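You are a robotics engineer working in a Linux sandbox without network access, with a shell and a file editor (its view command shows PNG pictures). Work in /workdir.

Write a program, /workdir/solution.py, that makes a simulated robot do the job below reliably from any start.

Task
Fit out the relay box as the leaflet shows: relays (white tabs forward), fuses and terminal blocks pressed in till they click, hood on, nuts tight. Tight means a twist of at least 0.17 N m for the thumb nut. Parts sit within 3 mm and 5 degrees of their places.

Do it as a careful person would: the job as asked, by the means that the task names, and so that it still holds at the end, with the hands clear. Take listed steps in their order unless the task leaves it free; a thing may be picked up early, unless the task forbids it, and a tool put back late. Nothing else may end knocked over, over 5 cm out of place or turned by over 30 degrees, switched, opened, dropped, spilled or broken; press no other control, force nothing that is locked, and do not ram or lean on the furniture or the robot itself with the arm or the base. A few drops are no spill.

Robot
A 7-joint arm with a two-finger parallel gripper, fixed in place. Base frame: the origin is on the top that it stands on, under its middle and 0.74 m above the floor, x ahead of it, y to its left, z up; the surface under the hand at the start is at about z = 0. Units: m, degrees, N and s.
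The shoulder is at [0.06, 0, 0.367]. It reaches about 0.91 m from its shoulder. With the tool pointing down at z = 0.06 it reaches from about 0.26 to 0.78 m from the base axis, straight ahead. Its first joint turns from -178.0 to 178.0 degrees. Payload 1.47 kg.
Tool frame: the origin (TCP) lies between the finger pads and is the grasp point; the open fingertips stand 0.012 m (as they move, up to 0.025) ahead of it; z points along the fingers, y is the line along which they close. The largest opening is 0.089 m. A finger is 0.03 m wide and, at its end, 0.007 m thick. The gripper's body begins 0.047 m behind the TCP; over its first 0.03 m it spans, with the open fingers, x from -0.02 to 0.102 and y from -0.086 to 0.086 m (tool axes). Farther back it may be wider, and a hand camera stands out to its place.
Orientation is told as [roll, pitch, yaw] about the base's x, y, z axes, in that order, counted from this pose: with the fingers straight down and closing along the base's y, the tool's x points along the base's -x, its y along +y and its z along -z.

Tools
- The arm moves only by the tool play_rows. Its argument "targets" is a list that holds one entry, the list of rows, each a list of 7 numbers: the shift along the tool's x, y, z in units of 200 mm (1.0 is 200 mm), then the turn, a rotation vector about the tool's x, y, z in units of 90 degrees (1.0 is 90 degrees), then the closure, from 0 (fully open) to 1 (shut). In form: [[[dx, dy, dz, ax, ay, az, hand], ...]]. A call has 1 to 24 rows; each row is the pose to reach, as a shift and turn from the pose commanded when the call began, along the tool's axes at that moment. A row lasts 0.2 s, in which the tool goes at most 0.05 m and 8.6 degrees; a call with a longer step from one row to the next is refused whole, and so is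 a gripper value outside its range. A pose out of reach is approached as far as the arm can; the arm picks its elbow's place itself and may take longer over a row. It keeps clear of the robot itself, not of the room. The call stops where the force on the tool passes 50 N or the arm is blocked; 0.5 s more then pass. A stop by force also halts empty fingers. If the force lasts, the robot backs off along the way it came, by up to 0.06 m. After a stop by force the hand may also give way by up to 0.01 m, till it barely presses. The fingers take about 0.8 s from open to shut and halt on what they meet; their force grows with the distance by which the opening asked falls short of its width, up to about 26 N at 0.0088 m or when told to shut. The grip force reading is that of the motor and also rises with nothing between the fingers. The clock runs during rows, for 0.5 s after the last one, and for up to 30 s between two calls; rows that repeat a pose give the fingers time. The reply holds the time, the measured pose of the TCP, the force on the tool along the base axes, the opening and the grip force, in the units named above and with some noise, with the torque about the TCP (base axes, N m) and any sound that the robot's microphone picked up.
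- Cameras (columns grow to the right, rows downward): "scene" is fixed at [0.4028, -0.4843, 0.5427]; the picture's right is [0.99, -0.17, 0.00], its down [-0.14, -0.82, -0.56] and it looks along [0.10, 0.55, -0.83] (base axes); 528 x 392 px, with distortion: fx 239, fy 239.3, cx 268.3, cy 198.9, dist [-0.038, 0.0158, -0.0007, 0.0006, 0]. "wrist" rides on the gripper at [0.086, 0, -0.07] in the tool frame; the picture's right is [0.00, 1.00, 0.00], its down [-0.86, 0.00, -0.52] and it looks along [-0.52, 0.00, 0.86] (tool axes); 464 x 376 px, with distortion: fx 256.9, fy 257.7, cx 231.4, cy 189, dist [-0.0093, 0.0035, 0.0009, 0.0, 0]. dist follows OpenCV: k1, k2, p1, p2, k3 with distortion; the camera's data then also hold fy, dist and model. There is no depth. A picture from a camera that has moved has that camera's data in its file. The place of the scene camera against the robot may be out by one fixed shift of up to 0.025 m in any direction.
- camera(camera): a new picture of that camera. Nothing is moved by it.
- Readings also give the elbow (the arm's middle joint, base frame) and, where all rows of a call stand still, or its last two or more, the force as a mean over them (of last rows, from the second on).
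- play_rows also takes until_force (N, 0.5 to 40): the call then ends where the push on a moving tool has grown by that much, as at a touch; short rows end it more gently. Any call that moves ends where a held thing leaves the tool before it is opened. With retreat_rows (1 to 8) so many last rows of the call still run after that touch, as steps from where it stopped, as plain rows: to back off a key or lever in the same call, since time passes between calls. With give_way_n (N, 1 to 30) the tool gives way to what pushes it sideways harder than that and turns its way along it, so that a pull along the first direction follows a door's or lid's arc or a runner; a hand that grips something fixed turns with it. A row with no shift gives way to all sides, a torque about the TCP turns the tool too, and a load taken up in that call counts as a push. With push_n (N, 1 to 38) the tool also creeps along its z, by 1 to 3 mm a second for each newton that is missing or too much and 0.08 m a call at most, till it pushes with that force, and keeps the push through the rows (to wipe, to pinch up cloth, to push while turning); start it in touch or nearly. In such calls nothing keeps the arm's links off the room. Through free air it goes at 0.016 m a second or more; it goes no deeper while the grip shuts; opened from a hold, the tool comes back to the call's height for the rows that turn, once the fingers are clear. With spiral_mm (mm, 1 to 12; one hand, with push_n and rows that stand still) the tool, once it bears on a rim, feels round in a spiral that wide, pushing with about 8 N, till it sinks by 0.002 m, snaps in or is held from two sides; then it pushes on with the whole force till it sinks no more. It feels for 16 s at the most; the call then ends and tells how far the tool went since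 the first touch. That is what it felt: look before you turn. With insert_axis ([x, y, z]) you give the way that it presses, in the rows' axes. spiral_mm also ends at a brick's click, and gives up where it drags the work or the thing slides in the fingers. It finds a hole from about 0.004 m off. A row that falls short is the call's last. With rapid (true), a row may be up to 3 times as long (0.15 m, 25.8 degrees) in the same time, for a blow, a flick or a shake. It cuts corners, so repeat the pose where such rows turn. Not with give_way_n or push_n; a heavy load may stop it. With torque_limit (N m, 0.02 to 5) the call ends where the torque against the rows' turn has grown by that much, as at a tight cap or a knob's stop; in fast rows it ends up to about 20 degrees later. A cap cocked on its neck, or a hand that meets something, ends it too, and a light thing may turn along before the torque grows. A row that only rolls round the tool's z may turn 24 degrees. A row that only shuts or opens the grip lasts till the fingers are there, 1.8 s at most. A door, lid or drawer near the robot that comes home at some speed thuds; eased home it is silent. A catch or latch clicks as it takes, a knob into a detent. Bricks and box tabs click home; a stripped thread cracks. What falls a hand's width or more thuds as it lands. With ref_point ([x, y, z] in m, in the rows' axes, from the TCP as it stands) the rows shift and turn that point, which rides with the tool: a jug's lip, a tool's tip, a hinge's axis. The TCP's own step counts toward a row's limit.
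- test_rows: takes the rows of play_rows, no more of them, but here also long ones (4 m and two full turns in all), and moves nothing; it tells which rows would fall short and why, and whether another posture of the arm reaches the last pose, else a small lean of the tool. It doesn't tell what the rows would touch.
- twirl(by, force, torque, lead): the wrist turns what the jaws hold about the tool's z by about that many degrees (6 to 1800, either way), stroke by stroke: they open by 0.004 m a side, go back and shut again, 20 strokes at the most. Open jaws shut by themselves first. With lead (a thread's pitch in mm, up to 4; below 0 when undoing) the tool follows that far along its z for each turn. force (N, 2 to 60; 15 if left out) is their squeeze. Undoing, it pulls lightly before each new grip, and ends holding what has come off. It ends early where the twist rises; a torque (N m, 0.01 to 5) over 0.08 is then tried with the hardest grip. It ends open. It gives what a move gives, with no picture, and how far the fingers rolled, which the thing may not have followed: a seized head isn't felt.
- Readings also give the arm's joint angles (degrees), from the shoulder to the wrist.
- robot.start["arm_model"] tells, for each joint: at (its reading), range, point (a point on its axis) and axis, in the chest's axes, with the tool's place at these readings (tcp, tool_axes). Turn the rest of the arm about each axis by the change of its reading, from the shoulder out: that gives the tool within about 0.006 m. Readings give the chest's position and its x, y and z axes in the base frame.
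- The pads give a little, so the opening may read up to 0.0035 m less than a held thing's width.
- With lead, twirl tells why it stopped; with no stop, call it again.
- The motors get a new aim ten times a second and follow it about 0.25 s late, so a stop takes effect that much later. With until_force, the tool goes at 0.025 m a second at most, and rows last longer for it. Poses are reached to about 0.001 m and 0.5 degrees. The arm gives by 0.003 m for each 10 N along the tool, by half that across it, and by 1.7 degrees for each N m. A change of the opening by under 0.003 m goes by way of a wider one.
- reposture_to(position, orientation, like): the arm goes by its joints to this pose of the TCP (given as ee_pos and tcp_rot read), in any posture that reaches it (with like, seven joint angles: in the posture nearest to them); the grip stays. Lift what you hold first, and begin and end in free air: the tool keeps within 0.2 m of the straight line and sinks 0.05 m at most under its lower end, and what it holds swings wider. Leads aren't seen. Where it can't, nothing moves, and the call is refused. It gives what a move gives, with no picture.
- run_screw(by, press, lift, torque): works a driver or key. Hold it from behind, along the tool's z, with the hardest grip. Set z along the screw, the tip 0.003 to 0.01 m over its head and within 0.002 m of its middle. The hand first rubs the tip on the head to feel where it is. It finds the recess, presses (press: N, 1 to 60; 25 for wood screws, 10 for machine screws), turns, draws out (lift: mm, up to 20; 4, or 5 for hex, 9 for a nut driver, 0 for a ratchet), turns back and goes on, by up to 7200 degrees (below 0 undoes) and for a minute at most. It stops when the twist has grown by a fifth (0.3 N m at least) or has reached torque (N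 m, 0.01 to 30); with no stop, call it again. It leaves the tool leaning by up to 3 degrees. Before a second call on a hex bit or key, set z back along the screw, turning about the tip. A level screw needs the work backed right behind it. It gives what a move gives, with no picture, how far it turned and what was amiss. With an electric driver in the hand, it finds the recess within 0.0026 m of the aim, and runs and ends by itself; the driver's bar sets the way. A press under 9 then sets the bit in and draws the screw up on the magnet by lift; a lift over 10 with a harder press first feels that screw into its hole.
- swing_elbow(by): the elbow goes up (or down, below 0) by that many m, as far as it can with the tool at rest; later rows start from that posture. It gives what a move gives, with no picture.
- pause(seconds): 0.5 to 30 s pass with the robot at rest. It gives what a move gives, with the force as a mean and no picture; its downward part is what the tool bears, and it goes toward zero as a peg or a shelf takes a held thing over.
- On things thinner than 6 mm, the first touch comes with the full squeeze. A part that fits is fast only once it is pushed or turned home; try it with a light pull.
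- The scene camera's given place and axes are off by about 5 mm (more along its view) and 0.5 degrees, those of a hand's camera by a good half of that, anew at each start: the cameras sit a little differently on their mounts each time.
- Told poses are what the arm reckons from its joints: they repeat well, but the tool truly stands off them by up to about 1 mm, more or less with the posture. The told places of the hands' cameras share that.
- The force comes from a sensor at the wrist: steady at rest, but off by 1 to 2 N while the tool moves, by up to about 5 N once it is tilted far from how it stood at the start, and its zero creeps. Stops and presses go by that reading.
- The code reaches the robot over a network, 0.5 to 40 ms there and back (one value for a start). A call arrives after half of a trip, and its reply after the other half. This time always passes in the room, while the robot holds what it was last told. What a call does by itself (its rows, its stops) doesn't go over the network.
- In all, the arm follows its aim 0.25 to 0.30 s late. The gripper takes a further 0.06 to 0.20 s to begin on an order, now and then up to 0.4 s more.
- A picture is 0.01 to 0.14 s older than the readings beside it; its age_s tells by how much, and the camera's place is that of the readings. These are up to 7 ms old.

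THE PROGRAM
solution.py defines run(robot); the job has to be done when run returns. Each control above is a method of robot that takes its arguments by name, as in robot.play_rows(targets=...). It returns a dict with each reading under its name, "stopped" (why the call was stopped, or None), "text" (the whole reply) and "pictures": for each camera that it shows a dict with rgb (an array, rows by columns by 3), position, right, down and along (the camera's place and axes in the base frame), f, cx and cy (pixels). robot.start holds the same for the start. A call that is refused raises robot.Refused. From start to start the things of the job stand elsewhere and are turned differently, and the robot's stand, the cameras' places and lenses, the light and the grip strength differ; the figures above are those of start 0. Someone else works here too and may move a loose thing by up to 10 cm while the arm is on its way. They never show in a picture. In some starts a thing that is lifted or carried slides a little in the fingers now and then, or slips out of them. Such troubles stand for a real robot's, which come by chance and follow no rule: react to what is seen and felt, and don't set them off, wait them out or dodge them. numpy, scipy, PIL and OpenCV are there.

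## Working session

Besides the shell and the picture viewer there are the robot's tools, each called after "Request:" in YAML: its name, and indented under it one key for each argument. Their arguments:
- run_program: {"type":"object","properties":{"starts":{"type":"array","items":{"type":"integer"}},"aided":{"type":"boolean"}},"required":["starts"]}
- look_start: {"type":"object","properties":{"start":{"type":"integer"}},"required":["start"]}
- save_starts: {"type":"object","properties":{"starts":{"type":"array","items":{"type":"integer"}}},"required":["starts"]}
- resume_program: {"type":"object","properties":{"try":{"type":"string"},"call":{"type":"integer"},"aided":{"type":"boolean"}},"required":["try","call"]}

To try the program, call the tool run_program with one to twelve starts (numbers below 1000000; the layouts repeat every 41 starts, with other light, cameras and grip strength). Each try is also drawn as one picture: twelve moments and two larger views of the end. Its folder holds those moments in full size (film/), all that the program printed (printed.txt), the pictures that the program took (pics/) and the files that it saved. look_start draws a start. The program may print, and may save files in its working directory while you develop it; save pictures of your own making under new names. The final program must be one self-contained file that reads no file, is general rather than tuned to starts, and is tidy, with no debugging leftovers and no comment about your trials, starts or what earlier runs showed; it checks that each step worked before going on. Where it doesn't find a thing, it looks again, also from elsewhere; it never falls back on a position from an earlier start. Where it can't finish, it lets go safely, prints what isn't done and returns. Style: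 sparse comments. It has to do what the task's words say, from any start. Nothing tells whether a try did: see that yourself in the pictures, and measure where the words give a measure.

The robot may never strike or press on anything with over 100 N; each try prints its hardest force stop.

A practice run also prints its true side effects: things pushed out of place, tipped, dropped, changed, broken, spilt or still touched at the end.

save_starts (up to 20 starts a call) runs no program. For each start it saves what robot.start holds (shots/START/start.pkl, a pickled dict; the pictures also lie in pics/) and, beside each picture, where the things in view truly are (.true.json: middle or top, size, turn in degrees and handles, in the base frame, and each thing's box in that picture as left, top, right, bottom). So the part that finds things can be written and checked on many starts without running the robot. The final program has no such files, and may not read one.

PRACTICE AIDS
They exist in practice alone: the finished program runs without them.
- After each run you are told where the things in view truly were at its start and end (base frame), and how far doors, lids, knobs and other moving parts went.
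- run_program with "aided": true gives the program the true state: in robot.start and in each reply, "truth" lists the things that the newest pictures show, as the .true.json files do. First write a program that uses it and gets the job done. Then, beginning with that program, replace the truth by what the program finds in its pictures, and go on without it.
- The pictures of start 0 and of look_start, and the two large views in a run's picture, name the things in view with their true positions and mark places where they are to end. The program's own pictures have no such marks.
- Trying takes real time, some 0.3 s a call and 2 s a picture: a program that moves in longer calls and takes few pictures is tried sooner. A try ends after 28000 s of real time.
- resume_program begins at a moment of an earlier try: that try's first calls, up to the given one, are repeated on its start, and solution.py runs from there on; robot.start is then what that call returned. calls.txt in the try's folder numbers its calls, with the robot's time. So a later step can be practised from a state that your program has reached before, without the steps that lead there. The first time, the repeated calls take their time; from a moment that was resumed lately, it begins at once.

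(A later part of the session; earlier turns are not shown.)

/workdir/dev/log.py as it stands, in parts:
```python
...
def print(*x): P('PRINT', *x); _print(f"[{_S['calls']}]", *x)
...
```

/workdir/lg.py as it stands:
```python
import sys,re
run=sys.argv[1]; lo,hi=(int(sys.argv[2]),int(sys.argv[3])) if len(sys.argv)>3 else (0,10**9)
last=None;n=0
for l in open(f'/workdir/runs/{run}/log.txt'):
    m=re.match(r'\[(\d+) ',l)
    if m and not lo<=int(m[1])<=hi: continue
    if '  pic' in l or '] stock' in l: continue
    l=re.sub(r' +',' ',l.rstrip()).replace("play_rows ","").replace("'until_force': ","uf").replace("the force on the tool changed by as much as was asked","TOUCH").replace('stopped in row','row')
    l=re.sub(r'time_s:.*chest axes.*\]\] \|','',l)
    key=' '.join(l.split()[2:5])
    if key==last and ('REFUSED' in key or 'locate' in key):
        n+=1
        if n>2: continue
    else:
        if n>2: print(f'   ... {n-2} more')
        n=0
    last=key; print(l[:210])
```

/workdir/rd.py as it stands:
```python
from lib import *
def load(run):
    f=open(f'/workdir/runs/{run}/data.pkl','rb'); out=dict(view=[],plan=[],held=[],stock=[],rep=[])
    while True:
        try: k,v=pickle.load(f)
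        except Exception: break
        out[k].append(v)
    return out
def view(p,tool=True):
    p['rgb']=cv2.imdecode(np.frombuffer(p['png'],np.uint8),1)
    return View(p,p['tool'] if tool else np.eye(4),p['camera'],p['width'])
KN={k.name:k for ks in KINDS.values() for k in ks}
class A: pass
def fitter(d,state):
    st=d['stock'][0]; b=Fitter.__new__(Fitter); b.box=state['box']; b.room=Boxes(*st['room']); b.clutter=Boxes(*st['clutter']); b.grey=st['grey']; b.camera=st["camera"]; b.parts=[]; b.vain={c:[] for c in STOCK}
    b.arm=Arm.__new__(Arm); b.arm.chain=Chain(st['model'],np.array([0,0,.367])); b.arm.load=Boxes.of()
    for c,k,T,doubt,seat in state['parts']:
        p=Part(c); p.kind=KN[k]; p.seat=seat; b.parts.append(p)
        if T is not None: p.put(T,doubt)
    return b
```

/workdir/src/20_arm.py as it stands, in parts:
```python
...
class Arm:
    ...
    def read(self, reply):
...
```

Request:
run_program:
  starts: [58,59,61,63,65,66,70,71,76,77,80,81]

```text
start 58: the program ran to its end; ended at 1385 s after 735 calls; force stops 1, the hardest at 50 N; side effects: rb nut1 on the floor; picture: runs/019_start58/film.png
truly, at the start (base frame, m): clear hood middle [0.311, 0.205, 0.044], turned -45.0 degrees; blue relay middle [0.589, -0.226, 0.026], turned -34.0 degrees; orange relay middle [0.704, -0.112, 0.026], turned 138.0 degrees; orange relay middle [0.541, -0.302, 0.026], turned -148.0 degrees; blue relay middle [0.568, -0.093, 0.026], turned -134.0 degrees; red fuse middle [0.47, -0.233, 0.013], turned 169.0 degrees; yellow fuse middle [0.733, -0.267, 0.013], turned 150.0 degrees; purple fuse middle [0.738, -0.21, 0.013], turned -69.0 degrees; white fuse middle [0.785, -0.158, 0.013], turned -176.0 degrees; six-way terminal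 block middle [0.329, -0.147, 0.007], turned -14.0 degrees; three-way terminal block middle [0.662, -0.33, 0.021], turned 98.0 degrees; five-way terminal block middle [0.759, -0.108, 0.021], turned 142.0 degrees; four-way terminal block middle [0.64, -0.264, 0.021], turned 13.0 degrees; thumb nut middle [0.485, 0.146, 0.015], turned -17.0 degrees; thumb nut middle [0.238, 0.013, 0.015], turned 87.0 degrees; relay box base middle [0.467, 0.014, 0.047], turned -45.0 degrees
truly, at the end (base frame, m): clear hood middle [0.48, 0.026, 0.063], turned -45.0 degrees; blue relay middle [0.459, 0.083, 0.047], turned -45.0 degrees; orange relay middle [0.51, 0.032, 0.047], turned -45.0 degrees; orange relay middle [0.485, 0.057, 0.047], turned -45.0 degrees; blue relay middle [0.536, 0.007, 0.047], turned -45.0 degrees; red fuse middle [0.427, 0.05, 0.044], turned 135.0 degrees; yellow fuse middle [0.452, 0.025, 0.044], turned 135.0 degrees; purple fuse middle [0.478, 0.0, 0.044], turned -45.0 degrees; white fuse middle [0.503, -0.026, 0.044], turned -45.0 degrees; six-way terminal block middle [0.376, 0.029, 0.042], turned 135.0 degrees; three-way terminal block middle [0.414, -0.008, 0.042], turned 135.0 degrees; five-way terminal block middle [0.455, -0.039, 0.044], turned 135.0 degrees; four-way terminal block middle [0.486, -0.08, 0.042], turned -45.0 degrees; thumb nut middle [0.417, 0.088, 0.082], turned 69.0 degrees; relay box leaflet middle [0.642, 0.189, 0.133], turned -45.0 degrees; relay box base middle [0.467, 0.014, 0.047], turned -45.0 degrees
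[77] orange relay: the held thing left the tool; the commanded pose is now the measured one
[529] black nut: stopped in row 4: the force on the tool passed its limit at 50 N (the readings are from after the stop); the commanded pose is now the measured one
[596] black nut: it could not be made out
[622] black nut: it could not be made out
[638] black nut: no way to grasp it
[669] black nut: it could not be made out
[704] black nut: it is no longer where it was
[716] black nut: it is no longer where it was
[733] black nut: the grasp missed
[735] Not fitted: black nut

start 59: the program ran to its end; ended at 766 s after 566 calls; force stops 0; side effects: rb nut0 on the floor; rb hood is still touched; picture: runs/019_start59/film.png
truly, at the start (base frame, m): clear hood middle [0.404, -0.08, 0.044], turned -78.0 degrees; blue relay middle [0.447, -0.594, 0.026], turned -158.0 degrees; orange relay middle [0.236, -0.229, 0.026], turned -81.0 degrees; orange relay middle [0.365, -0.548, 0.026], turned 77.0 degrees; blue relay middle [0.215, -0.547, 0.026], turned 87.0 degrees; red fuse middle [0.19, -0.326, 0.013], turned 13.0 degrees; yellow fuse middle [0.163, -0.538, 0.013], turned 107.0 degrees; purple fuse middle [0.169, -0.408, 0.013], turned -90.0 degrees; white fuse middle [0.162, -0.587, 0.013], turned -70.0 degrees; six-way terminal block middle [0.238, -0.697, 0.021], turned 88.0 degrees; three-way terminal block middle [0.447, -0.552, 0.021], turned -26.0 degrees; five-way terminal block middle [0.286, -0.521, 0.021], turned -11.0 degrees; four-way terminal block middle [0.183, -0.28, 0.021], turned -82.0 degrees; thumb nut middle [0.273, -0.085, 0.015], turned -100.0 degrees; thumb nut middle [0.189, -0.224, 0.015], turned 84.0 degrees
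truly, at the end (base frame, m): clear hood middle [0.357, -0.319, 0.064], turned -90.0 degrees; red fuse middle [0.337, -0.264, 0.044], turned -90.0 degrees; six-way terminal block middle [0.286, -0.244, 0.042], turned 90.0 degrees; thumb nut middle [0.189, -0.223, 0.015], turned 84.0 degrees; relay kit board middle [0.32, -0.319, 0.009], turned -90.0 degrees; relay box base middle [0.339, -0.318, 0.047], turned -90.0 degrees; label feeder middle [0.251, -0.82, 0.038], turned -90.0 degrees
[439] black nut: no clear way
[544] Stopped: play_rows was refused: row 1 steps farther than a row can; nothing moved
[566] Not fitted: black nut, black nut

start 61: the program ran to its end; ended at 917 s after 621 calls; force stops 0; side effects: rb nut1 is still touched; picture: runs/019_start61/film.png
truly, at the start (base frame, m): clear hood middle [0.375, -0.043, 0.044], turned -103.0 degrees; blue relay middle [0.439, -0.68, 0.026], turned 60.0 degrees; orange relay middle [0.511, -0.57, 0.008], turned 163.0 degrees; orange relay middle [0.275, -0.614, 0.026], turned -11.0 degrees; blue relay middle [0.269, -0.52, 0.026], turned -29.0 degrees; red fuse middle [0.46, -0.512, 0.013], turned -170.0 degrees; yellow fuse middle [0.463, -0.359, 0.013], turned -146.0 degrees; purple fuse middle [0.064, -0.48, 0.005], turned -35.0 degrees; white fuse middle [0.127, -0.24, 0.005], turned -177.0 degrees; six-way terminal block middle [0.191, -0.401, 0.021], turned 69.0 degrees; three-way terminal block middle [0.307, -0.672, 0.021], turned 34.0 degrees; five-way terminal block middle [0.352, -0.52, 0.015], turned -55.0 degrees; four-way terminal block middle [0.243, -0.681, 0.021], turned -178.0 degrees; thumb nut middle [0.182, -0.304, 0.015], turned -135.0 degrees; thumb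 nut middle [0.212, -0.19, 0.015], turned 26.0 degrees; relay box base middle [0.34, -0.32, 0.047], turned -90.0 degrees
truly, at the end (base frame, m): clear hood middle [0.358, -0.319, 0.064], turned 90.0 degrees; blue relay middle [0.383, -0.266, 0.047], turned -90.0 degrees; orange relay middle [0.383, -0.338, 0.047], turned -90.0 degrees; orange relay middle [0.383, -0.302, 0.047], turned -90.0 degrees; blue relay middle [0.383, -0.374, 0.047], turned -90.0 degrees; red fuse middle [0.338, -0.266, 0.044], turned -90.0 degrees; yellow fuse middle [0.337, -0.302, 0.044], turned -90.0 degrees; purple fuse middle [0.338, -0.338, 0.044], turned -90.0 degrees; white fuse middle [0.337, -0.374, 0.044], turned -90.0 degrees; six-way terminal block middle [0.287, -0.245, 0.042], turned 90.0 degrees; three-way terminal block middle [0.287, -0.298, 0.042], turned 90.0 degrees; five-way terminal block middle [0.287, -0.349, 0.042], turned 90.0 degrees; four-way terminal block middle [0.287, -0.4, 0.042], turned 90.0 degrees; thumb nut middle [0.182, -0.304, 0.015], turned -135.0 degrees; thumb nut middle [-0.03, -0.138, 0.697], turned 179.0 degrees
[264] yellow fuse: the held thing left the tool; the commanded pose is now the measured one
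[345] white fuse: it slipped out of the fingers
[548] black nut: no clear way
[618] Stopped: play_rows was refused: row 1 steps farther than a row can; nothing moved
[621] Stopped: play_rows was refused: row 1 steps farther than a row can; nothing moved
[621] Not fitted: black nut, black nut

start 63: the program ran to its end; ended at 1138 s after 554 calls; force stops 0; side effects: none; picture: runs/019_start63/film.png
truly, at the start (base frame, m): clear hood middle [0.075, 0.365, 0.044], turned 0.0 degrees; blue relay middle [0.443, 0.46, 0.026], turned 73.0 degrees; orange relay middle [0.223, 0.451, 0.026], turned -168.0 degrees; orange relay middle [0.67, 0.271, 0.026], turned 81.0 degrees; blue relay middle [0.712, 0.45, 0.026], turned -135.0 degrees; red fuse middle [0.412, 0.234, 0.013], turned 40.0 degrees; yellow fuse middle [0.597, 0.279, 0.013], turned 11.0 degrees; purple fuse middle [0.522, 0.434, 0.013], turned -176.0 degrees; white fuse middle [0.545, 0.202, 0.013], turned 61.0 degrees; six-way terminal block middle [0.64, 0.419, 0.021], turned 171.0 degrees; three-way terminal block middle [0.177, 0.274, 0.021], turned 61.0 degrees; five-way terminal block middle [0.711, 0.195, 0.021], turned 26.0 degrees; four-way terminal block middle [0.596, 0.369, 0.021], turned -153.0 degrees; thumb nut middle [0.17, 0.214, 0.015], turned 58.0 degrees; relay box leaflet middle [0.32, 0.588, 0.133], turned 0.0 degrees; relay box base middle [0.32, 0.34, 0.047], turned 0.0 degrees
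truly, at the end (base frame, m): clear hood middle [0.32, 0.356, 0.063], turned 0.0 degrees; blue relay middle [0.375, 0.382, 0.047], turned 0.0 degrees; orange relay middle [0.303, 0.382, 0.047], turned 0.0 degrees; orange relay middle [0.339, 0.382, 0.047], turned 0.0 degrees; blue relay middle [0.267, 0.382, 0.047], turned 0.0 degrees; red fuse middle [0.266, 0.337, 0.044], turned 0.0 degrees; yellow fuse middle [0.302, 0.337, 0.044], turned 0.0 degrees; purple fuse middle [0.338, 0.337, 0.044], turned 0.0 degrees; white fuse middle [0.374, 0.337, 0.044], turned 0.0 degrees; six-way terminal block middle [0.245, 0.286, 0.042], turned 180.0 degrees; three-way terminal block middle [0.298, 0.286, 0.042], turned 0.0 degrees; five-way terminal block middle [0.349, 0.286, 0.042], turned 0.0 degrees; four-way terminal block middle [0.4, 0.286, 0.042], turned -180.0 degrees; thumb nut middle [0.407, 0.356, 0.082], turned 80.0 degrees; thumb nut middle [0.233, 0.356, 0.082], turned 178.0 degrees; relay box base middle [0.32, 0.339, 0.047], turned 0.0 degrees
[492] black nut: no clear way
[554] The relay box is fitted out.

start 65: the program ran to its end; ended at 1731 s after 956 calls; force stops 0; side effects: none; picture: runs/019_start65/film.png
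truly, at the start (base frame, m): clear hood middle [0.311, 0.205, 0.044], turned -45.0 degrees; blue relay middle [0.819, -0.173, 0.026], turned -160.0 degrees; orange relay middle [0.331, -0.089, 0.026], turned -25.0 degrees; orange relay middle [0.53, 0.112, 0.026], turned -104.0 degrees; blue relay middle [0.819, -0.092, 0.018], turned -22.0 degrees; red fuse middle [0.71, -0.236, 0.013], turned -164.0 degrees; yellow fuse middle [0.568, -0.182, 0.013], turned -64.0 degrees; purple fuse middle [0.56, -0.105, 0.017], turned -50.0 degrees; white fuse middle [0.533, -0.157, 0.013], turned -127.0 degrees; six-way terminal block middle [0.716, -0.282, 0.021], turned 46.0 degrees; three-way terminal block middle [0.208, -0.03, 0.013], turned -71.0 degrees; five-way terminal block middle [0.776, -0.139, 0.021], turned 155.0 degrees; four-way terminal block middle [0.603, 0.04, 0.021], turned 49.0 degrees; thumb nut middle [0.274, 0.047, 0.015], turned 21.0 degrees; thumb nut middle [0.316, 0.018, 0.015], turned -43.0 degrees; relay box base middle [0.467, 0.014, 0.047], turned -45.0 degrees
truly, at the end (base frame, m): clear hood middle [0.479, 0.025, 0.063], turned -45.0 degrees; blue relay middle [0.459, 0.082, 0.047], turned -45.0 degrees; orange relay middle [0.484, 0.056, 0.047], turned -45.0 degrees; orange relay middle [0.51, 0.031, 0.047], turned -45.0 degrees; blue relay middle [0.535, 0.005, 0.047], turned -45.0 degrees; red fuse middle [0.427, 0.05, 0.044], turned -45.0 degrees; yellow fuse middle [0.452, 0.024, 0.044], turned -45.0 degrees; purple fuse middle [0.477, -0.001, 0.044], turned -45.0 degrees; white fuse middle [0.503, -0.027, 0.044], turned -45.0 degrees; six-way terminal block middle [0.376, 0.029, 0.042], turned -45.0 degrees; three-way terminal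 block middle [0.414, -0.008, 0.042], turned 135.0 degrees; five-way terminal block middle [0.45, -0.045, 0.042], turned 135.0 degrees; four-way terminal block middle [0.486, -0.081, 0.042], turned 135.0 degrees; thumb nut middle [0.54, -0.036, 0.082], turned -29.0 degrees; thumb nut middle [0.417, 0.087, 0.082], turned -86.0 degrees; relay box base middle [0.467, 0.013, 0.047], turned -45.0 degrees
[303] purple fuse: no clear way
[420] white fuse: stopped in row 3: the held thing left the tool; the commanded pose is now the measured one
[520] 3-way block: no clear way
[723] black nut: no clear way
[775] black nut: it slipped out of the fingers
[777] black nut: stopped in row 1: the held thing left the tool; the commanded pose is now the measured one
[956] The relay box is fitted out.

start 66: the program ran to its end; ended at 1068 s after 493 calls; force stops 0; side effects: none; picture: runs/019_start66/film.png
truly, at the start (base frame, m): clear hood middle [0.311, 0.205, 0.044], turned -45.0 degrees; blue relay middle [0.407, -0.098, 0.026], turned 37.0 degrees; orange relay middle [0.502, -0.266, 0.026], turned 55.0 degrees; orange relay middle [0.608, -0.12, 0.026], turned -30.0 degrees; blue relay middle [0.576, -0.323, 0.026], turned 89.0 degrees; red fuse middle [0.715, -0.074, 0.013], turned 85.0 degrees; yellow fuse middle [0.439, -0.177, 0.013], turned -99.0 degrees; purple fuse middle [0.519, -0.128, 0.013], turned -35.0 degrees; white fuse middle [0.626, -0.254, 0.013], turned -149.0 degrees; six-way terminal block middle [0.641, -0.369, 0.021], turned -68.0 degrees; three-way terminal block middle [0.615, -0.188, 0.021], turned 147.0 degrees; five-way terminal block middle [0.553, -0.287, 0.021], turned -2.0 degrees; four-way terminal block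 middle [0.591, -0.215, 0.021], turned 179.0 degrees; thumb nut middle [0.322, -0.078, 0.015], turned 71.0 degrees; thumb nut middle [0.423, 0.229, 0.015], turned -66.0 degrees; relay kit board middle [0.453, 0.0, 0.009], turned -45.0 degrees
truly, at the end (base frame, m): clear hood middle [0.478, 0.026, 0.063], turned -45.0 degrees; blue relay middle [0.459, 0.082, 0.047], turned -45.0 degrees; orange relay middle [0.51, 0.031, 0.047], turned -45.0 degrees; orange relay middle [0.484, 0.057, 0.047], turned -45.0 degrees; blue relay middle [0.535, 0.006, 0.047], turned -45.0 degrees; red fuse middle [0.426, 0.05, 0.044], turned 135.0 degrees; yellow fuse middle [0.452, 0.024, 0.044], turned -45.0 degrees; purple fuse middle [0.477, -0.001, 0.044], turned -45.0 degrees; white fuse middle [0.503, -0.027, 0.044], turned 135.0 degrees; six-way terminal block middle [0.376, 0.029, 0.042], turned -45.0 degrees; three-way terminal block middle [0.413, -0.008, 0.042], turned 135.0 degrees; five-way terminal block middle [0.449, -0.044, 0.042], turned -45.0 degrees; four-way terminal block middle [0.486, -0.08, 0.042], turned 135.0 degrees; thumb nut middle [0.54, -0.036, 0.082], turned 41.0 degrees; thumb nut middle [0.417, 0.087, 0.082], turned -62.0 degrees; relay box base middle [0.466, 0.014, 0.047], turned -45.0 degrees
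[493] The relay box is fitted out.

start 70: the program ran to its end; ended at 1176 s after 604 calls; force stops 0; side effects: none; picture: runs/019_start70/film.png
truly, at the start (base frame, m): clear hood middle [0.326, 0.241, 0.044], turned 151.0 degrees; blue relay middle [0.619, 0.029, 0.026], turned 54.0 degrees; orange relay middle [0.356, -0.142, 0.018], turned 175.0 degrees; orange relay middle [0.612, -0.317, 0.026], turned 48.0 degrees; blue relay middle [0.709, -0.245, 0.026], turned -5.0 degrees; red fuse middle [0.357, -0.22, 0.005], turned 162.0 degrees; yellow fuse middle [0.485, 0.166, 0.013], turned -83.0 degrees; purple fuse middle [0.774, -0.168, 0.013], turned 82.0 degrees; white fuse middle [0.697, -0.307, 0.013], turned 96.0 degrees; six-way terminal block middle [0.72, -0.057, 0.021], turned -39.0 degrees; three-way terminal block middle [0.332, 0.066, 0.021], turned -111.0 degrees; five-way terminal block middle [0.419, -0.107, 0.021], turned -121.0 degrees; four-way terminal block middle [0.823, -0.188, 0.021], turned -68.0 degrees; thumb nut middle [0.284, -0.143, 0.007], turned -177.0 degrees; thumb nut middle [0.317, 0.014, 0.015], turned -42.0 degrees; relay box leaflet middle [0.642, 0.189, 0.133], turned -45.0 degrees
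truly, at the end (base frame, m): clear hood middle [0.479, 0.025, 0.063], turned 135.0 degrees; blue relay middle [0.536, 0.005, 0.047], turned -45.0 degrees; orange relay middle [0.485, 0.056, 0.047], turned -45.0 degrees; orange relay middle [0.51, 0.031, 0.047], turned -45.0 degrees; blue relay middle [0.459, 0.082, 0.047], turned -45.0 degrees; red fuse middle [0.427, 0.05, 0.044], turned -45.0 degrees; yellow fuse middle [0.452, 0.024, 0.044], turned -45.0 degrees; purple fuse middle [0.478, -0.001, 0.044], turned 135.0 degrees; white fuse middle [0.503, -0.027, 0.044], turned -45.0 degrees; six-way terminal block middle [0.376, 0.029, 0.042], turned 135.0 degrees; three-way terminal block middle [0.414, -0.009, 0.042], turned 135.0 degrees; five-way terminal block middle [0.45, -0.045, 0.042], turned 136.0 degrees; four-way terminal block middle [0.486, -0.081, 0.042], turned -45.0 degrees; thumb nut middle [0.417, 0.087, 0.082], turned -126.0 degrees; thumb nut middle [0.54, -0.036, 0.082], turned -120.0 degrees; relay box base middle [0.467, 0.013, 0.047], turned -45.0 degrees
[228] yellow fuse: no clear way
[604] The relay box is fitted out.

start 71: the program ran to its end; ended at 865 s after 694 calls; force stops 1, the hardest at 50 N; side effects: none; picture: runs/019_start71/film.png
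truly, at the start (base frame, m): clear hood middle [0.365, 0.025, 0.044], turned -90.0 degrees; blue relay middle [0.19, -0.493, 0.026], turned 168.0 degrees; orange relay middle [0.365, -0.63, 0.018], turned -6.0 degrees; orange relay middle [0.467, -0.558, 0.026], turned 116.0 degrees; blue relay middle [0.331, -0.567, 0.019], turned 56.0 degrees; red fuse middle [0.369, -0.572, 0.013], turned 2.0 degrees; yellow fuse middle [0.415, -0.61, 0.013], turned 16.0 degrees; purple fuse middle [0.296, -0.606, 0.013], turned -4.0 degrees; white fuse middle [0.459, -0.136, 0.013], turned -63.0 degrees; six-way terminal block middle [0.162, -0.39, 0.021], turned 126.0 degrees; three-way terminal block middle [0.315, -0.406, 0.021], turned -8.0 degrees; five-way terminal block middle [0.464, -0.365, 0.021], turned -44.0 degrees; four-way terminal block middle [0.453, -0.487, 0.021], turned -147.0 degrees; thumb nut middle [0.162, -0.138, 0.015], turned -98.0 degrees; thumb nut middle [0.273, 0.033, 0.015], turned 151.0 degrees; relay box leaflet middle [0.588, -0.22, 0.133], turned -90.0 degrees
truly, at the end (base frame, m): clear hood middle [0.357, -0.219, 0.064], turned 90.0 degrees; blue relay middle [0.383, -0.274, 0.047], turned -90.0 degrees; orange relay middle [0.383, -0.202, 0.047], turned -90.0 degrees; orange relay middle [0.383, -0.238, 0.047], turned -90.0 degrees; blue relay middle [0.383, -0.166, 0.047], turned -90.0 degrees; red fuse middle [0.337, -0.166, 0.044], turned -90.0 degrees; yellow fuse middle [0.337, -0.202, 0.044], turned -90.0 degrees; purple fuse middle [0.337, -0.238, 0.044], turned -90.0 degrees; white fuse middle [0.337, -0.274, 0.044], turned -90.0 degrees; six-way terminal block middle [0.287, -0.145, 0.042], turned 90.0 degrees; three-way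 terminal block middle [0.287, -0.198, 0.042], turned -90.0 degrees; five-way terminal block middle [0.287, -0.249, 0.042], turned 90.0 degrees; four-way terminal block middle [0.287, -0.3, 0.042], turned -90.0 degrees; thumb nut middle [0.113, -0.815, 0.012], turned 96.0 degrees; thumb nut middle [0.273, 0.033, 0.015], turned 151.0 degrees; relay kit board middle [0.32, -0.22, 0.009], turned -90.0 degrees
[545] black nut: no clear way
[644] Stopped: play_rows was refused: row 1 steps farther than a row can; nothing moved
[694] Not fitted: black nut, black nut

start 76: the program ran to its end; ended at 1235 s after 599 calls; force stops 0; side effects: none; picture: runs/019_start76/film.png
truly, at the start (base frame, m): clear hood middle [0.24, 0.276, 0.044], turned -45.0 degrees; blue relay middle [0.676, -0.025, 0.026], turned 85.0 degrees; orange relay middle [0.604, -0.255, 0.026], turned 37.0 degrees; orange relay middle [0.586, -0.192, 0.026], turned -137.0 degrees; blue relay middle [0.412, -0.152, 0.026], turned -71.0 degrees; red fuse middle [0.553, -0.096, 0.013], turned 130.0 degrees; yellow fuse middle [0.622, -0.155, 0.017], turned 141.0 degrees; purple fuse middle [0.475, -0.241, 0.013], turned 26.0 degrees; white fuse middle [0.466, -0.075, 0.013], turned -99.0 degrees; six-way terminal block middle [0.671, -0.197, 0.021], turned 53.0 degrees; three-way terminal block middle [0.252, 0.018, 0.021], turned -97.0 degrees; five-way terminal block middle [0.72, -0.124, 0.021], turned 31.0 degrees; four-way terminal block middle [0.275, -0.133, 0.013], turned 53.0 degrees; thumb nut middle [0.203, 0.08, 0.015], turned 164.0 degrees; thumb nut middle [0.168, 0.125, 0.015], turned 133.0 degrees; relay box base middle [0.396, 0.085, 0.047], turned -45.0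 degrees
truly, at the end (base frame, m): clear hood middle [0.407, 0.097, 0.063], turned 135.0 degrees; blue relay middle [0.388, 0.153, 0.047], turned -45.0 degrees; orange relay middle [0.413, 0.128, 0.047], turned -45.0 degrees; orange relay middle [0.439, 0.102, 0.047], turned -45.0 degrees; blue relay middle [0.464, 0.077, 0.047], turned -45.0 degrees; red fuse middle [0.355, 0.121, 0.044], turned -45.0 degrees; yellow fuse middle [0.381, 0.095, 0.044], turned -45.0 degrees; purple fuse middle [0.406, 0.07, 0.044], turned -45.0 degrees; white fuse middle [0.432, 0.045, 0.044], turned -45.0 degrees; six-way terminal block middle [0.305, 0.1, 0.042], turned 135.0 degrees; three-way terminal block middle [0.343, 0.063, 0.042], turned -45.0 degrees; five-way terminal block middle [0.379, 0.027, 0.042], turned -45.0 degrees; four-way terminal block middle [0.415, -0.009, 0.042], turned -45.0 degrees; thumb nut middle [0.346, 0.158, 0.082], turned -154.0 degrees; thumb nut middle [0.469, 0.035, 0.082], turned 85.0 degrees; relay box base middle [0.396, 0.085, 0.047], turned -45.0 degrees
[309] 3-way block: it is no longer where it was
[493] black nut: no clear way
[561] black nut: no clear way
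[599] The relay box is fitted out.

start 77: the program ran to its end; ended at 1365 s after 773 calls; force stops 0; side effects: none; picture: runs/019_start77/film.png
truly, at the start (base frame, m): clear hood middle [0.311, 0.205, 0.044], turned -45.0 degrees; blue relay middle [0.642, -0.003, 0.026], turned -17.0 degrees; orange relay middle [0.474, 0.153, 0.026], turned 159.0 degrees; orange relay middle [0.696, -0.35, 0.014], turned -76.0 degrees; blue relay middle [0.778, -0.134, 0.026], turned 22.0 degrees; red fuse middle [0.686, -0.291, 0.013], turned -11.0 degrees; yellow fuse middle [0.531, -0.381, 0.005], turned -109.0 degrees; purple fuse middle [0.723, -0.235, 0.013], turned 97.0 degrees; white fuse middle [0.381, -0.051, 0.013], turned 114.0 degrees; six-way terminal block middle [0.617, -0.237, 0.021], turned 95.0 degrees; three-way terminal block middle [0.621, -0.064, 0.022], turned -146.0 degrees; five-way terminal block middle [0.578, 0.049, 0.021], turned 155.0 degrees; four-way terminal block middle [0.407, -0.121, 0.021], turned -58.0 degrees; thumb nut middle [0.224, 0.018, 0.015], turned 168.0 degrees; thumb nut middle [0.532, 0.114, 0.015], turned 97.0 degrees; relay kit board middle [0.453, 0.0, 0.009], turned -45.0 degrees
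truly, at the end (base frame, m): clear hood middle [0.478, 0.026, 0.063], turned -45.0 degrees; blue relay middle [0.535, 0.006, 0.047], turned -45.0 degrees; orange relay middle [0.484, 0.056, 0.047], turned -45.0 degrees; orange relay middle [0.51, 0.031, 0.047], turned -45.0 degrees; blue relay middle [0.459, 0.082, 0.047], turned -45.0 degrees; red fuse middle [0.426, 0.05, 0.044], turned -45.0 degrees; yellow fuse middle [0.452, 0.024, 0.044], turned -45.0 degrees; purple fuse middle [0.477, -0.001, 0.044], turned -45.0 degrees; white fuse middle [0.503, -0.027, 0.044], turned -45.0 degrees; six-way terminal block middle [0.376, 0.029, 0.042], turned 135.0 degrees; three-way terminal block middle [0.413, -0.008, 0.042], turned 135.0 degrees; five-way terminal block middle [0.45, -0.044, 0.042], turned 135.0 degrees; four-way terminal block middle [0.486, -0.081, 0.042], turned -45.0 degrees; thumb nut middle [0.54, -0.036, 0.082], turned -51.0 degrees; thumb nut middle [0.417, 0.087, 0.082], turned -165.0 degrees; relay box base middle [0.466, 0.014, 0.047], turned -45.0 degrees
[364] white fuse: no clear way
[615] black nut: the fingers met something
[643] black nut: no clear way
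[773] The relay box is fitted out.

start 80: the program ran to its end; ended at 1169 s after 614 calls; force stops 0; side effects: none; picture: runs/019_start80/film.png
truly, at the start (base frame, m): clear hood middle [0.311, 0.205, 0.044], turned -45.0 degrees; blue relay middle [0.352, -0.173, 0.014], turned 98.0 degrees; orange relay middle [0.348, -0.1, 0.026], turned 95.0 degrees; orange relay middle [0.657, -0.009, 0.026], turned 31.0 degrees; blue relay middle [0.526, 0.109, 0.026], turned -138.0 degrees; red fuse middle [0.58, -0.311, 0.013], turned 18.0 degrees; yellow fuse middle [0.676, -0.293, 0.013], turned -31.0 degrees; purple fuse middle [0.42, -0.295, 0.005], turned -56.0 degrees; white fuse middle [0.79, -0.157, 0.013], turned -134.0 degrees; six-way terminal block middle [0.651, -0.153, 0.021], turned -72.0 degrees; three-way terminal block middle [0.326, -0.045, 0.021], turned -20.0 degrees; five-way terminal block middle [0.515, -0.247, 0.021], turned -125.0 degrees; four-way terminal block middle [0.482, -0.238, 0.021], turned 45.0 degrees; thumb nut middle [0.44, -0.144, 0.015], turned 59.0 degrees; thumb nut middle [0.247, 0.077, 0.015], turned 158.0 degrees; relay box base middle [0.467, 0.014, 0.047], turned -45.0 degrees
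truly, at the end (base frame, m): clear hood middle [0.478, 0.025, 0.063], turned -45.0 degrees; blue relay middle [0.535, 0.006, 0.047], turned -45.0 degrees; orange relay middle [0.484, 0.057, 0.047], turned -45.0 degrees; orange relay middle [0.509, 0.032, 0.047], turned -45.0 degrees; blue relay middle [0.458, 0.082, 0.047], turned -45.0 degrees; red fuse middle [0.426, 0.05, 0.044], turned -45.0 degrees; yellow fuse middle [0.451, 0.025, 0.044], turned -45.0 degrees; purple fuse middle [0.477, -0.001, 0.044], turned -45.0 degrees; white fuse middle [0.502, -0.026, 0.044], turned -45.0 degrees; six-way terminal block middle [0.375, 0.03, 0.042], turned -45.0 degrees; three-way terminal block middle [0.413, -0.008, 0.042], turned -45.0 degrees; five-way terminal block middle [0.449, -0.044, 0.042], turned -45.0 degrees; four-way terminal block middle [0.485, -0.08, 0.042], turned -45.0 degrees; thumb nut middle [0.416, 0.088, 0.082], turned 53.0 degrees; thumb nut middle [0.54, -0.035, 0.082], turned -172.0 degrees; relay box base middle [0.466, 0.014, 0.047], turned -45.0 degrees
[26] blue relay: it is no longer where it was
[56] blue relay: no clear way
[518] black nut: no clear way
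[614] The relay box is fitted out.

start 81: the program ran to its end; ended at 1481 s after 776 calls; force stops 0; side effects: none; picture: runs/019_start81/film.png
truly, at the start (base frame, m): clear hood middle [0.404, 0.13, 0.044], turned -98.0 degrees; blue relay middle [0.117, -0.371, 0.014], turned 97.0 degrees; orange relay middle [0.33, -0.258, 0.026], turned -121.0 degrees; orange relay middle [0.415, -0.532, 0.018], turned 26.0 degrees; blue relay middle [0.111, -0.293, 0.018], turned -180.0 degrees; red fuse middle [0.284, -0.529, 0.01], turned 82.0 degrees; yellow fuse middle [0.475, -0.392, 0.013], turned 92.0 degrees; purple fuse middle [0.323, -0.412, 0.013], turned -89.0 degrees; white fuse middle [0.304, -0.467, 0.013], turned 118.0 degrees; six-way terminal block middle [0.461, -0.291, 0.021], turned 12.0 degrees; three-way terminal block middle [0.185, -0.127, 0.021], turned 139.0 degrees; five-way terminal block middle [0.339, -0.555, 0.007], turned -16.0 degrees; four-way terminal block middle [0.282, -0.427, 0.021], turned -125.0 degrees; thumb nut middle [0.206, -0.211, 0.015], turned 17.0 degrees; thumb nut middle [0.201, -0.039, 0.015], turned -43.0 degrees; relay box leaflet middle [0.588, -0.12, 0.133], turned -90.0 degrees
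truly, at the end (base frame, m): clear hood middle [0.357, -0.12, 0.063], turned 90.0 degrees; blue relay middle [0.383, -0.066, 0.047], turned -90.0 degrees; orange relay middle [0.383, -0.138, 0.047], turned -90.0 degrees; orange relay middle [0.383, -0.102, 0.047], turned -90.0 degrees; blue relay middle [0.383, -0.174, 0.047], turned -90.0 degrees; red fuse middle [0.337, -0.066, 0.044], turned -90.0 degrees; yellow fuse middle [0.337, -0.102, 0.044], turned 90.0 degrees; purple fuse middle [0.337, -0.138, 0.044], turned -90.0 degrees; white fuse middle [0.337, -0.174, 0.044], turned 90.0 degrees; six-way terminal block middle [0.287, -0.045, 0.042], turned 90.0 degrees; three-way terminal block middle [0.287, -0.098, 0.042], turned -90.0 degrees; five-way terminal block middle [0.287, -0.149, 0.042], turned -90.0 degrees; four-way terminal block middle [0.287, -0.2, 0.042], turned -90.0 degrees; thumb nut middle [0.357, -0.207, 0.082], turned 71.0 degrees; thumb nut middle [0.357, -0.033, 0.082], turned -174.0 degrees; relay box base middle [0.34, -0.12, 0.047], turned -90.0 degrees
[399] 3-way block: no clear way
[445] 3-way block: the held thing left the tool; the commanded pose is now the measured one
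[476] 3-way block: the held thing left the tool; the commanded pose is now the measured one
[731] black nut: no clear way
[776] The relay box is fitted out.
```

```bash
cd /workdir && cp solution.py keep_019.py; grep -c REFUSED runs/019_*/log.txt; python lg.py 019_start59 405 470 | cut -c1-230
```

```text
runs/019_start58/log.txt:17
runs/019_start59/log.txt:101
runs/019_start61/log.txt:60
runs/019_start63/log.txt:11
runs/019_start65/log.txt:99
runs/019_start66/log.txt:0
runs/019_start70/log.txt:42
runs/019_start71/log.txt:137
runs/019_start76/log.txt:22
runs/019_start77/log.txt:83
runs/019_start80/log.txt:47
runs/019_start81/log.txt:38
[405 648s] {uf3} [ -0.6 16.9 124.6] F [-0.3 0.2 -1.4] w12.1
[406 651s] {uf3} [ -0.6 16.6 106.5] F [-0.3 0.5 -1.6] w12.1 row 11: TOUCH; t
[407 652s] pause {'seconds': 0.8} [ -0.4 16.7 106.7] F [-0.3 0.5 -1.6] w12.1
[407 652s] proud -0.0 off [-0.1 -0.3 -0. 0.2 0. -0.1]
[407 652s] proud -0.0 off [-0.1 -0.3 -0. 0.2 0. -0.1]
[415 666s] locate black nut q0.75 [-235. -66.8 17.3] lean 0 2 from 1
[415 666s] PLAN black nut seat c8 w24+8 tilt 0/0 [-235. -66.8 17.3] -> [-87. 17. 84.]
[419 673s] shown black nut 0.84 s0.71 [ 0.2 0.2 0. 0. -0. -0. ]
[421 676s] {uf4} [-235. -66.7 38.1] F [-0.2 0.2 0.2] w32.9
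[423 680s] {uf7} [-235.3 -66.3 78.4] F [-0.6 0.4 0.4] w24.5
[423 680s] took w24.5 [-0.2 0. 0.3 0.2 -0. 0.2]
[425 681s] REFUSED reposture_to it found no way there; nothing moved [-77. 12.9 63.9 148.9 154.5 -27.8 -60.8] [-42.1 7.5 14.3 148.4 63.3 5.8 -30.3]
[425 681s] swing False [-77. 13. 64. 149. 154. -28. -61.] [-19. 4. -19. 148. 3. 28. -10.]
[426 681s] REFUSED reposture_to it found no way there; nothing moved [-77. 12.9 63.9 148.9 154.5 -27.8 -60.8] [-37.3 4.3 10.4 147.9 67.9 6.8 -30.7]
[426 681s] swing False [-77. 13. 64. 149. 154. -28. -61.] [ -5. -3. -33. 147. -3. 35. -6.]
[428 682s] REFUSED reposture_to it found no way there; nothing moved [-71. 23. 60.1 134.9 146.8 -38.1 -55.6] [-42.3 12.5 16.7 142.1 67.5 -1.6 -30.5]
[428 682s] swing False [-71. 23. 60. 135. 147. -38. -56.] [-19. 4. -19. 148. 3. 28. -10.]
[429 682s] REFUSED reposture_to it found no way there; nothing moved [-71. 23. 60.1 134.9 146.8 -38.1 -55.6] [-37.9 10.1 13.4 141. 71.9 -1.5 -30.8]
[429 682s] swing False [-71. 23. 60. 135. 147. -38. -56.] [ -5. -3. -33. 147. -3. 35. -6.]
[430 682s] REFUSED reposture_to it found no way there; nothing moved [-71. 23. 60.1 134.9 146.8 -38.1 -55.6] [-46.7 8.4 22.2 140.4 72. 0.9 -30.8]
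[430 682s] swing False [-71. 23. 60. 135. 147. -38. -56.] [-22. -6. -16. 146. -3. 40. -6.]
[432 684s] REFUSED reposture_to it found no way there; nothing moved [-84.8 16.2 72.5 131.3 158.4 -45.9 -67.4] [-51.8 10. 26.8 139.7 80.5 -8.8 -38.7]
[432 684s] swing False [-85. 16. 72. 131. 158. -46. -67.] [-19. 4. -19. 148. 3. 28. -10.]
[433 684s] REFUSED reposture_to it found no way there; nothing moved [-84.8 16.2 72.5 131.3 158.4 -45.9 -67.4] [-46.8 7.2 22.2 138.8 81.8 -7.4 -38.2]
[433 684s] swing False [-85. 16. 72. 131. 158. -46. -67.] [ -5. -3. -33. 147. -3. 35. -6.]
[435 685s] REFUSED reposture_to it found no way there; nothing moved [-104.9 16.3 94.3 127.2 160.3 -55.8 -68.9] [-61.9 10.1 37.7 137.6 81.4 -13.8 -39.5]
[435 685s] swing False [-105. 16. 94. 127. 160. -56. -69.] [-19. 4. -19. 148. 3. 28. -10.]
[436 685s] REFUSED reposture_to it found no way there; nothing moved [-104.9 16.3 94.3 127.2 160.3 -55.8 -68.9] [-57.4 7.2 33.7 136.6 82.8 -12.6 -39. ]
[436 685s] swing False [-105. 16. 94. 127. 160. -56. -69.] [ -5. -3. -33. 147. -3. 35. -6.]
[438 686s] REFUSED reposture_to it found no way there; nothing moved [-100.6 10.6 96. 128.6 150.2 -59.1 -57. ] [-61.8 7.4 41.5 137.9 80.1 -17.6 -34.7]
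[438 686s] swing False [-101. 11. 96. 129. 150. -59. -57.] [-19. 4. -19. 148. 3. 28. -10.]
[439 686s] REFUSED reposture_to it found no way there; nothing moved [-100.6 10.6 96. 128.6 150.2 -59.1 -57. ] [-55.1 4.3 34.6 137.4 77.5 -14.3 -32.8]
[439 686s] swing False [-101. 11. 96. 129. 150. -59. -57.] [ -5. -3. -33. 147. -3. 35. -6.]
[439 686s] PRINT black nut: no clear way
[440 688s] pause {'seconds': 1} [-186.6 -7.6 282.7] F [-0.3 0.3 0.2] w24.5
[442 690s] REFUSED reposture_to it found no way there; nothing moved [-99.2 7.5 40.8 144.1 86. -19.8 -56.8] [-96.4 4.9 1.7 155.3 40.2 7.4 -54. ]
[442 690s] swing False [-99. 8. 41. 144. 86. -20. -57.] [-96. 5. 2. 155. 40. 7. -54.]
[443 690s] REFUSED reposture_to it found no way there; nothing moved [-99.2 7.5 40.8 144.1 86. -19.8 -56.8] [-96.4 4.9 1.7 155.3 40.2 7.4 -54. ]
[443 690s] swing False [-99. 8. 41. 144. 86. -20. -57.] [-96. 5. 2. 155. 40. 7. -54.]
[444 690s] REFUSED reposture_to it found no way there; nothing moved [-99.2 7.5 40.8 144.1 86. -19.8 -56.8] [-99.3 -6.2 0.6 156.7 20.9 16.8 -38. ]
[444 690s] swing False [-99. 8. 41. 144. 86. -20. -57.] [-99. -6. 1. 157. 21. 17. -38.]
[446 692s] REFUSED reposture_to it found no way there; nothing moved [-103. -3.3 40.1 134.9 143.8 -19.6 -116.6] [-97.1 4.1 5.5 153.2 50.6 4.7 -60.3]
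[446 692s] swing False [-103. -3. 40. 135. 144. -20. -117.] [-96. 5. 2. 155. 40. 7. -54.]
[447 692s] REFUSED reposture_to it found no way there; nothing moved [-103. -3.3 40.1 134.9 143.8 -19.6 -116.6] [-100.3 -5.4 11.4 150.7 54.7 6.8 -59.6]
[447 692s] swing False [-103. -3. 40. 135. 144. -20. -117.] [-99. -6. 1. 157. 21. 17. -38.]
[449 693s] REFUSED reposture_to it found no way there; nothing moved [ -90.8 -13.6 23.5 134.1 166.2 -26.7 -141.2] [-94.9 -0.2 7.7 149.4 74.8 -2. -78. ]
[449 693s] swing False [ -91. -14. 24. 134. 166. -27. -141.] [-96. 5. 2. 155. 40. 7. -54.]
[450 693s] REFUSED reposture_to it found no way there; nothing moved [ -90.8 -13.6 23.5 134.1 166.2 -26.7 -141.2] [-96.1 -9. 9.2 148.2 75.4 0.5 -76.7]
[450 693s] swing False [ -91. -14. 24. 134. 166. -27. -141.] [-99. -6. 1. 157. 21. 17. -38.]
[452 694s] REFUSED reposture_to it found no way there; nothing moved [ -71. -21.4 7.9 133.9 162.4 -36.9 -137.1] [-87.5 -4.3 3.8 147.8 83. -8.1 -83.1]
[452 694s] swing False [ -71. -21. 8. 134. 162. -37. -137.] [-96. 5. 2. 155. 40. 7. -54.]
[453 694s] REFUSED reposture_to it found no way there; nothing moved [ -71. -21.4 7.9 133.9 162.4 -36.9 -137.1] [-87.3 -12.7 3.7 147. 81.1 -6. -80.1]
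[453 694s] swing False [ -71. -21. 8. 134. 162. -37. -137.] [-99. -6. 1. 157. 21. 17. -38.]
[455 696s] REFUSED reposture_to it found no way there; nothing moved [ -61.7 -21.2 2.3 119.5 155.3 -38.1 -130.1] [-83.4 -4.9 1.9 141.9 83.4 -9.7 -82.5]
[455 696s] swing False [ -62. -21. 2. 120. 155. -38. -130.] [-96. 5. 2. 155. 40. 7. -54.]
[456 696s] REFUSED reposture_to it found no way there; nothing moved [ -61.7 -21.2 2.3 119.5 155.3 -38.1 -130.1] [-83.3 -12.6 1.3 140.9 78. -6.5 -77.1]
[456 696s] swing False [ -62. -21. 2. 120. 155. -38. -130.] [-99. -6. 1. 157. 21. 17. -38.]
[458 698s] REFUSED reposture_to it found no way there; nothing moved [ -60.9 -21.4 1.9 104.9 154.5 -38. -129.2] [-82.5 -2.6 7.6 125.8 85.6 -8.6 -94.4]
[458 698s] swing False [ -61. -21. 2. 105. 154. -38. -129.] [-100. 13. 12. 143. 29. 15. -66.]
[459 698s] REFUSED reposture_to it found no way there; nothing moved [ -60.9 -21.4 1.9 104.9 154.5 -38. -129.2] [-74.6 -7.4 -1. 125.7 83.9 -3.7 -92.2]
[459 698s] swing False [ -61. -21. 2. 105. 154. -38. -129.] [-86. 4. -3. 143. 26. 24. -62.]
[461 699s] REFUSED reposture_to it found no way there; nothing moved [ -57.6 -21.4 0.6 90.3 150.9 -38.6 -126.1] [-81. -2.6 7. 119.3 84. -8.9 -93. ]
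[461 699s] swing False [ -58. -21. 1. 90. 151. -39. -126.] [-100. 13. 12. 143. 29. 15. -66.]
[462 699s] REFUSED reposture_to it found no way there; nothing moved [ -57.6 -21.4 0.6 90.3 150.9 -38.6 -126.1] [-73.1 -7.4 -1.5 119.2 82.3 -4. -90.8]
[462 699s] swing False [ -58. -21. 1. 90. 151. -39. -126.] [-86. 4. -3. 143. 26. 24. -62.]
[464 701s] REFUSED reposture_to it found no way there; nothing moved [ -56.8 -21.6 0.4 75.6 149.8 -38.6 -125.2] [-81.8 -1.8 7.2 114.3 80.5 -7.6 -91.2]
[464 701s] swing False [ -57. -22. 0. 76. 150. -39. -125.] [-100. 13. 12. 143. 29. 15. -66.]
[465 701s] REFUSED reposture_to it found no way there; nothing moved [ -56.8 -21.6 0.4 75.6 149.8 -38.6 -125.2] [-72.7 -7.5 -1.6 112.6 81.8 -4. -90.4]
[465 701s] swing False [ -57. -22. 0. 76. 150. -39. -125.] [-86. 4. -3. 143. 26. 24. -62.]
[467 702s] REFUSED reposture_to it found no way there; nothing moved [ -57.1 -21.6 0.6 60.7 149.7 -38.5 -125.1] [-83. -0.9 7.6 110.1 77.4 -6.2 -89.6]
[467 702s] swing False [ -57. -22. 1. 61. 150. -38. -125.] [-100. 13. 12. 143. 29. 15. -66.]
[468 702s] REFUSED reposture_to it found no way there; nothing moved [ -57.1 -21.6 0.6 60.7 149.7 -38.5 -125.1] [-73.6 -6.8 -1.6 107.9 78.7 -2.3 -88.8]
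[468 702s] swing False [ -57. -22. 1. 61. 150. -38. -125.] [-86. 4. -3. 143. 26. 24. -62.]
[470 704s] REFUSED reposture_to it found no way there; nothing moved [ -54.5 -22.1 1.4 46.8 144.6 -38.8 -122.1] [-81.9 -1.1 7.9 104.5 75.4 -6.3 -88.4]
[470 704s] swing False [ -54. -22. 1. 47. 145. -39. -122.] [-100. 13. 12. 143. 29. 15. -66.]
```

```bash
cd /workdir && python lg.py 019_start80 30 58 | cut -c1-230; grep -h REFUSED runs/019_*/log.txt | sed 's/^\[[^]]*\] //' | cut -c1-260 | sed 's/\[ *-\?[0-9].*//' | sort | uniq -c | sort -rn | head
```

```text
[31 73s] locate blue relay q0.69 [ 48.9 -217.2 14.4] lean 90 2 from 1
[31 73s] PLAN blue relay stand c9 w16+8 tilt 45/45 [ 48.9 -217.2 14.4] -> [315. 55. 31.]
[35 81s] shown blue relay -0.76 s0.62 [-0.6 0.1 -0. -0. -0. -0.3]
[37 84s] {uf4} [ 37.5 -232.8 33.3] F [ 0.1 -0.3 0.2] w24.5
[39 88s] {uf7} [ 28.3 -245.4 70.1] F [ 0.5 -0.3 -0.2] w16.1
[39 88s] took w16.1 [ 0.1 0. 0.3 -0. -0.2 -0.1]
[42 91s] REFUSED reposture_to it found no way there; nothing moved [ -86.6 5.4 -4.2 157.9 -115. -50.4 21.3] [-57.6 28.9 2.2 119.8 -24.8 -0.5 44.8]
[42 91s] swing False [ -87. 5. -4. 158. -115. -50. 21.] [-31. 50. 8. 85. 57. 45. 66.]
[44 93s] REFUSED reposture_to it found no way there; nothing moved [ -85.8 -9.9 -4.8 157.8 -115.2 -50.2 21.8] [-61.3 17.1 0.9 125.2 -37.8 -7.5 41.7]
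[44 93s] swing False [ -86. -10. -5. 158. -115. -50. 22.] [-31. 50. 8. 85. 57. 45. 66.]
[46 94s] REFUSED reposture_to it found no way there; nothing moved [ -90.1 -16.6 -8.3 153.7 -127.6 -58.8 31.1] [-68.1 8.4 -2.2 128.1 -58.4 -20. 44.2]
[46 94s] swing False [ -90. -17. -8. 154. -128. -59. 31.] [-31. 50. 8. 85. 57. 45. 66.]
[49 98s] REFUSED reposture_to it found no way there; nothing moved [-78.7 5.2 5.1 121.6 -66.3 -25. 40.7] [-52.7 26.9 3. 103.9 -7.6 8.3 53.7]
[49 98s] swing False [-79. 5. 5. 122. -66. -25. 41.] [-31. 50. 8. 85. 57. 45. 66.]
[50 98s] REFUSED reposture_to it found no way there; nothing moved [-78.7 5.2 5.1 121.6 -66.3 -25. 40.7] [-56.2 26.6 6.4 104.4 -7.8 8.1 52.7]
[50 98s] swing False [-79. 5. 5. 122. -66. -25. 41.] [-31. 50. 8. 85. 57. 45. 66.]
[52 99s] REFUSED reposture_to it found no way there; nothing moved [-81.1 -4.8 2.6 126.4 -81. -27.8 54.6] [-60. 18.6 4.9 108.9 -22.4 3. 59.4]
[52 99s] swing False [-81. -5. 3. 126. -81. -28. 55.] [-31. 50. 8. 85. 57. 45. 66.]
[54 100s] REFUSED reposture_to it found no way there; nothing moved [-83. -14. -0.4 128.8 -95.6 -31.8 68.4] [-62.3 11.7 2.9 111.4 -34.6 -1.2 67.4]
[54 100s] swing False [-83. -14. -0. 129. -96. -32. 68.] [-31. 50. 8. 85. 57. 45. 66.]
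[56 101s] REFUSED reposture_to it found no way there; nothing moved [ -86.6 -22.8 -2.2 130.3 -107.2 -37.8 79.4] [-67.3 2.7 1.3 114.6 -49.8 -8.9 74.7]
[56 101s] swing False [ -87. -23. -2. 130. -107. -38. 79.] [-31. 50. 8. 85. 57. 45. 66.]
[56 101s] PRINT blue relay: no clear way
[57 103s] pause {'seconds': 1} [ 154.7 -434.1 526.8] F [0.3 0.2 0.2] w16.1
    653 REFUSED reposture_to it found no way there; nothing moved 
      4 REFUSED play_rows row 1 steps farther than a row can; nothing moved 
```

```bash
cd /workdir && cat t_rep.py; python - <<'E'
import sys; sys.argv=['x']
exec(open('/workdir/rd.py').read())
import glob
R=[]
for r in sorted(glob.glob('/workdir/runs/01[789]_start*')):
    for x in load(r.split('/')[-1])['rep']: R.append((r[-11:],x))
pickle.dump(R,open('/tmp/rep3.pkl','wb'))
print(len(R),sum('q1' not in x for _,x in R),sum(x['held']>0 for _,x in R),sum('q1' not in x and not x['held'] for _,x in R))
E
```

```text
from rd import *
import glob
np.set_printoptions(precision=0,suppress=True,linewidth=200)
R=[]
for run in sorted(glob.glob('runs/01[789]_*')+glob.glob('runs/02*')):
    d=load(run[5:]); 
    if not d['stock']: continue
    ch=Chain(d['stock'][0]['model'],np.array([0,0,.367]))
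    for r in d['rep']:
        q0,q1=r['q0'],np.array(r['like']); q=np.linspace(q0,q1,40); T=ch.pose(q); p=T[:,:3,3]; a,b=p[0],p[-1]
        foot=a+np.clip((p-a)@(b-a)/(norm(b-a)**2+1e-9),0,1)[:,None]*(b-a)
        sl=np.concatenate([T[:1],between(T[0],T[-1],39)])
        tilt=lean(T@DOWN); up=T[:,2,:3]; 
        ang=lambda u,v:np.degrees(np.arccos(np.clip(u@v,-1,1)))
        f=dict(dev=norm(p-foot).max()*1e3,sink=(min(a[2],b[2])-p[:,2].min())*1e3,rot=apart(T[0],T[-1])[1],rotdev=apart(T,sl)[1].max(),tilt=tilt.max()-max(tilt[0],tilt[-1]),up0=ang(up,up[0]).max(),up01=ang(up[-1],up[0]),upx=ang(up,up[0]).max()-ang(up[-1],up[0]),upn=np.minimum(ang(up,up[0]),ang(up,up[-1])).max(),jmax=np.abs(q1-q0).max(),self=ch.gap(q,Boxes.of((0,1,0,1,-900,-899))).min()*1e3)
        R.append((run[-2:],r['call'],r['held']>0,'q1' in r,f,q0,q1,r.get('q1')))
pickle.dump(R,open('/tmp/rep.pkl','wb'))
for held in (False,True):
    ok=[r for r in R if r[2]==held and r[3]]; no=[r for r in R if r[2]==held and not r[3]]; print('held',held,len(ok),len(no))
    for k in R[0][4]:
        a=np.array([r[4][k] for r in ok]); b=np.array([r[4][k] for r in no])
        print('  ',k,'ok',np.percentile(a,[0,50,90,99,100]),'no',np.percentile(b,[0,10,50,90,100]) if len(b) else '')
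    print('   off-like',np.percentile([np.abs(r[7]-r[6]).max() for r in ok],[50,90,99,100]))
4185 755 1562 4
```

```bash
cd /workdir && export OMP_NUM_THREADS=1 OPENBLAS_NUM_THREADS=1 && python t_rep.py && python t_rep2.py | head -1
```

```text
Traceback (most recent call last):
  File "/workdir/t_rep.py", line 10, in <module>
    q0,q1=r['q0'],np.array(r['like']); q=np.linspace(q0,q1,40); T=ch.pose(q); p=T[:,:3,3]; a,b=p[0],p[-1]
                                         ~~~~~~~~~~~^^^^^^^^^^
TypeError: unsupported operand type(s) for -: 'NoneType' and 'float'
```

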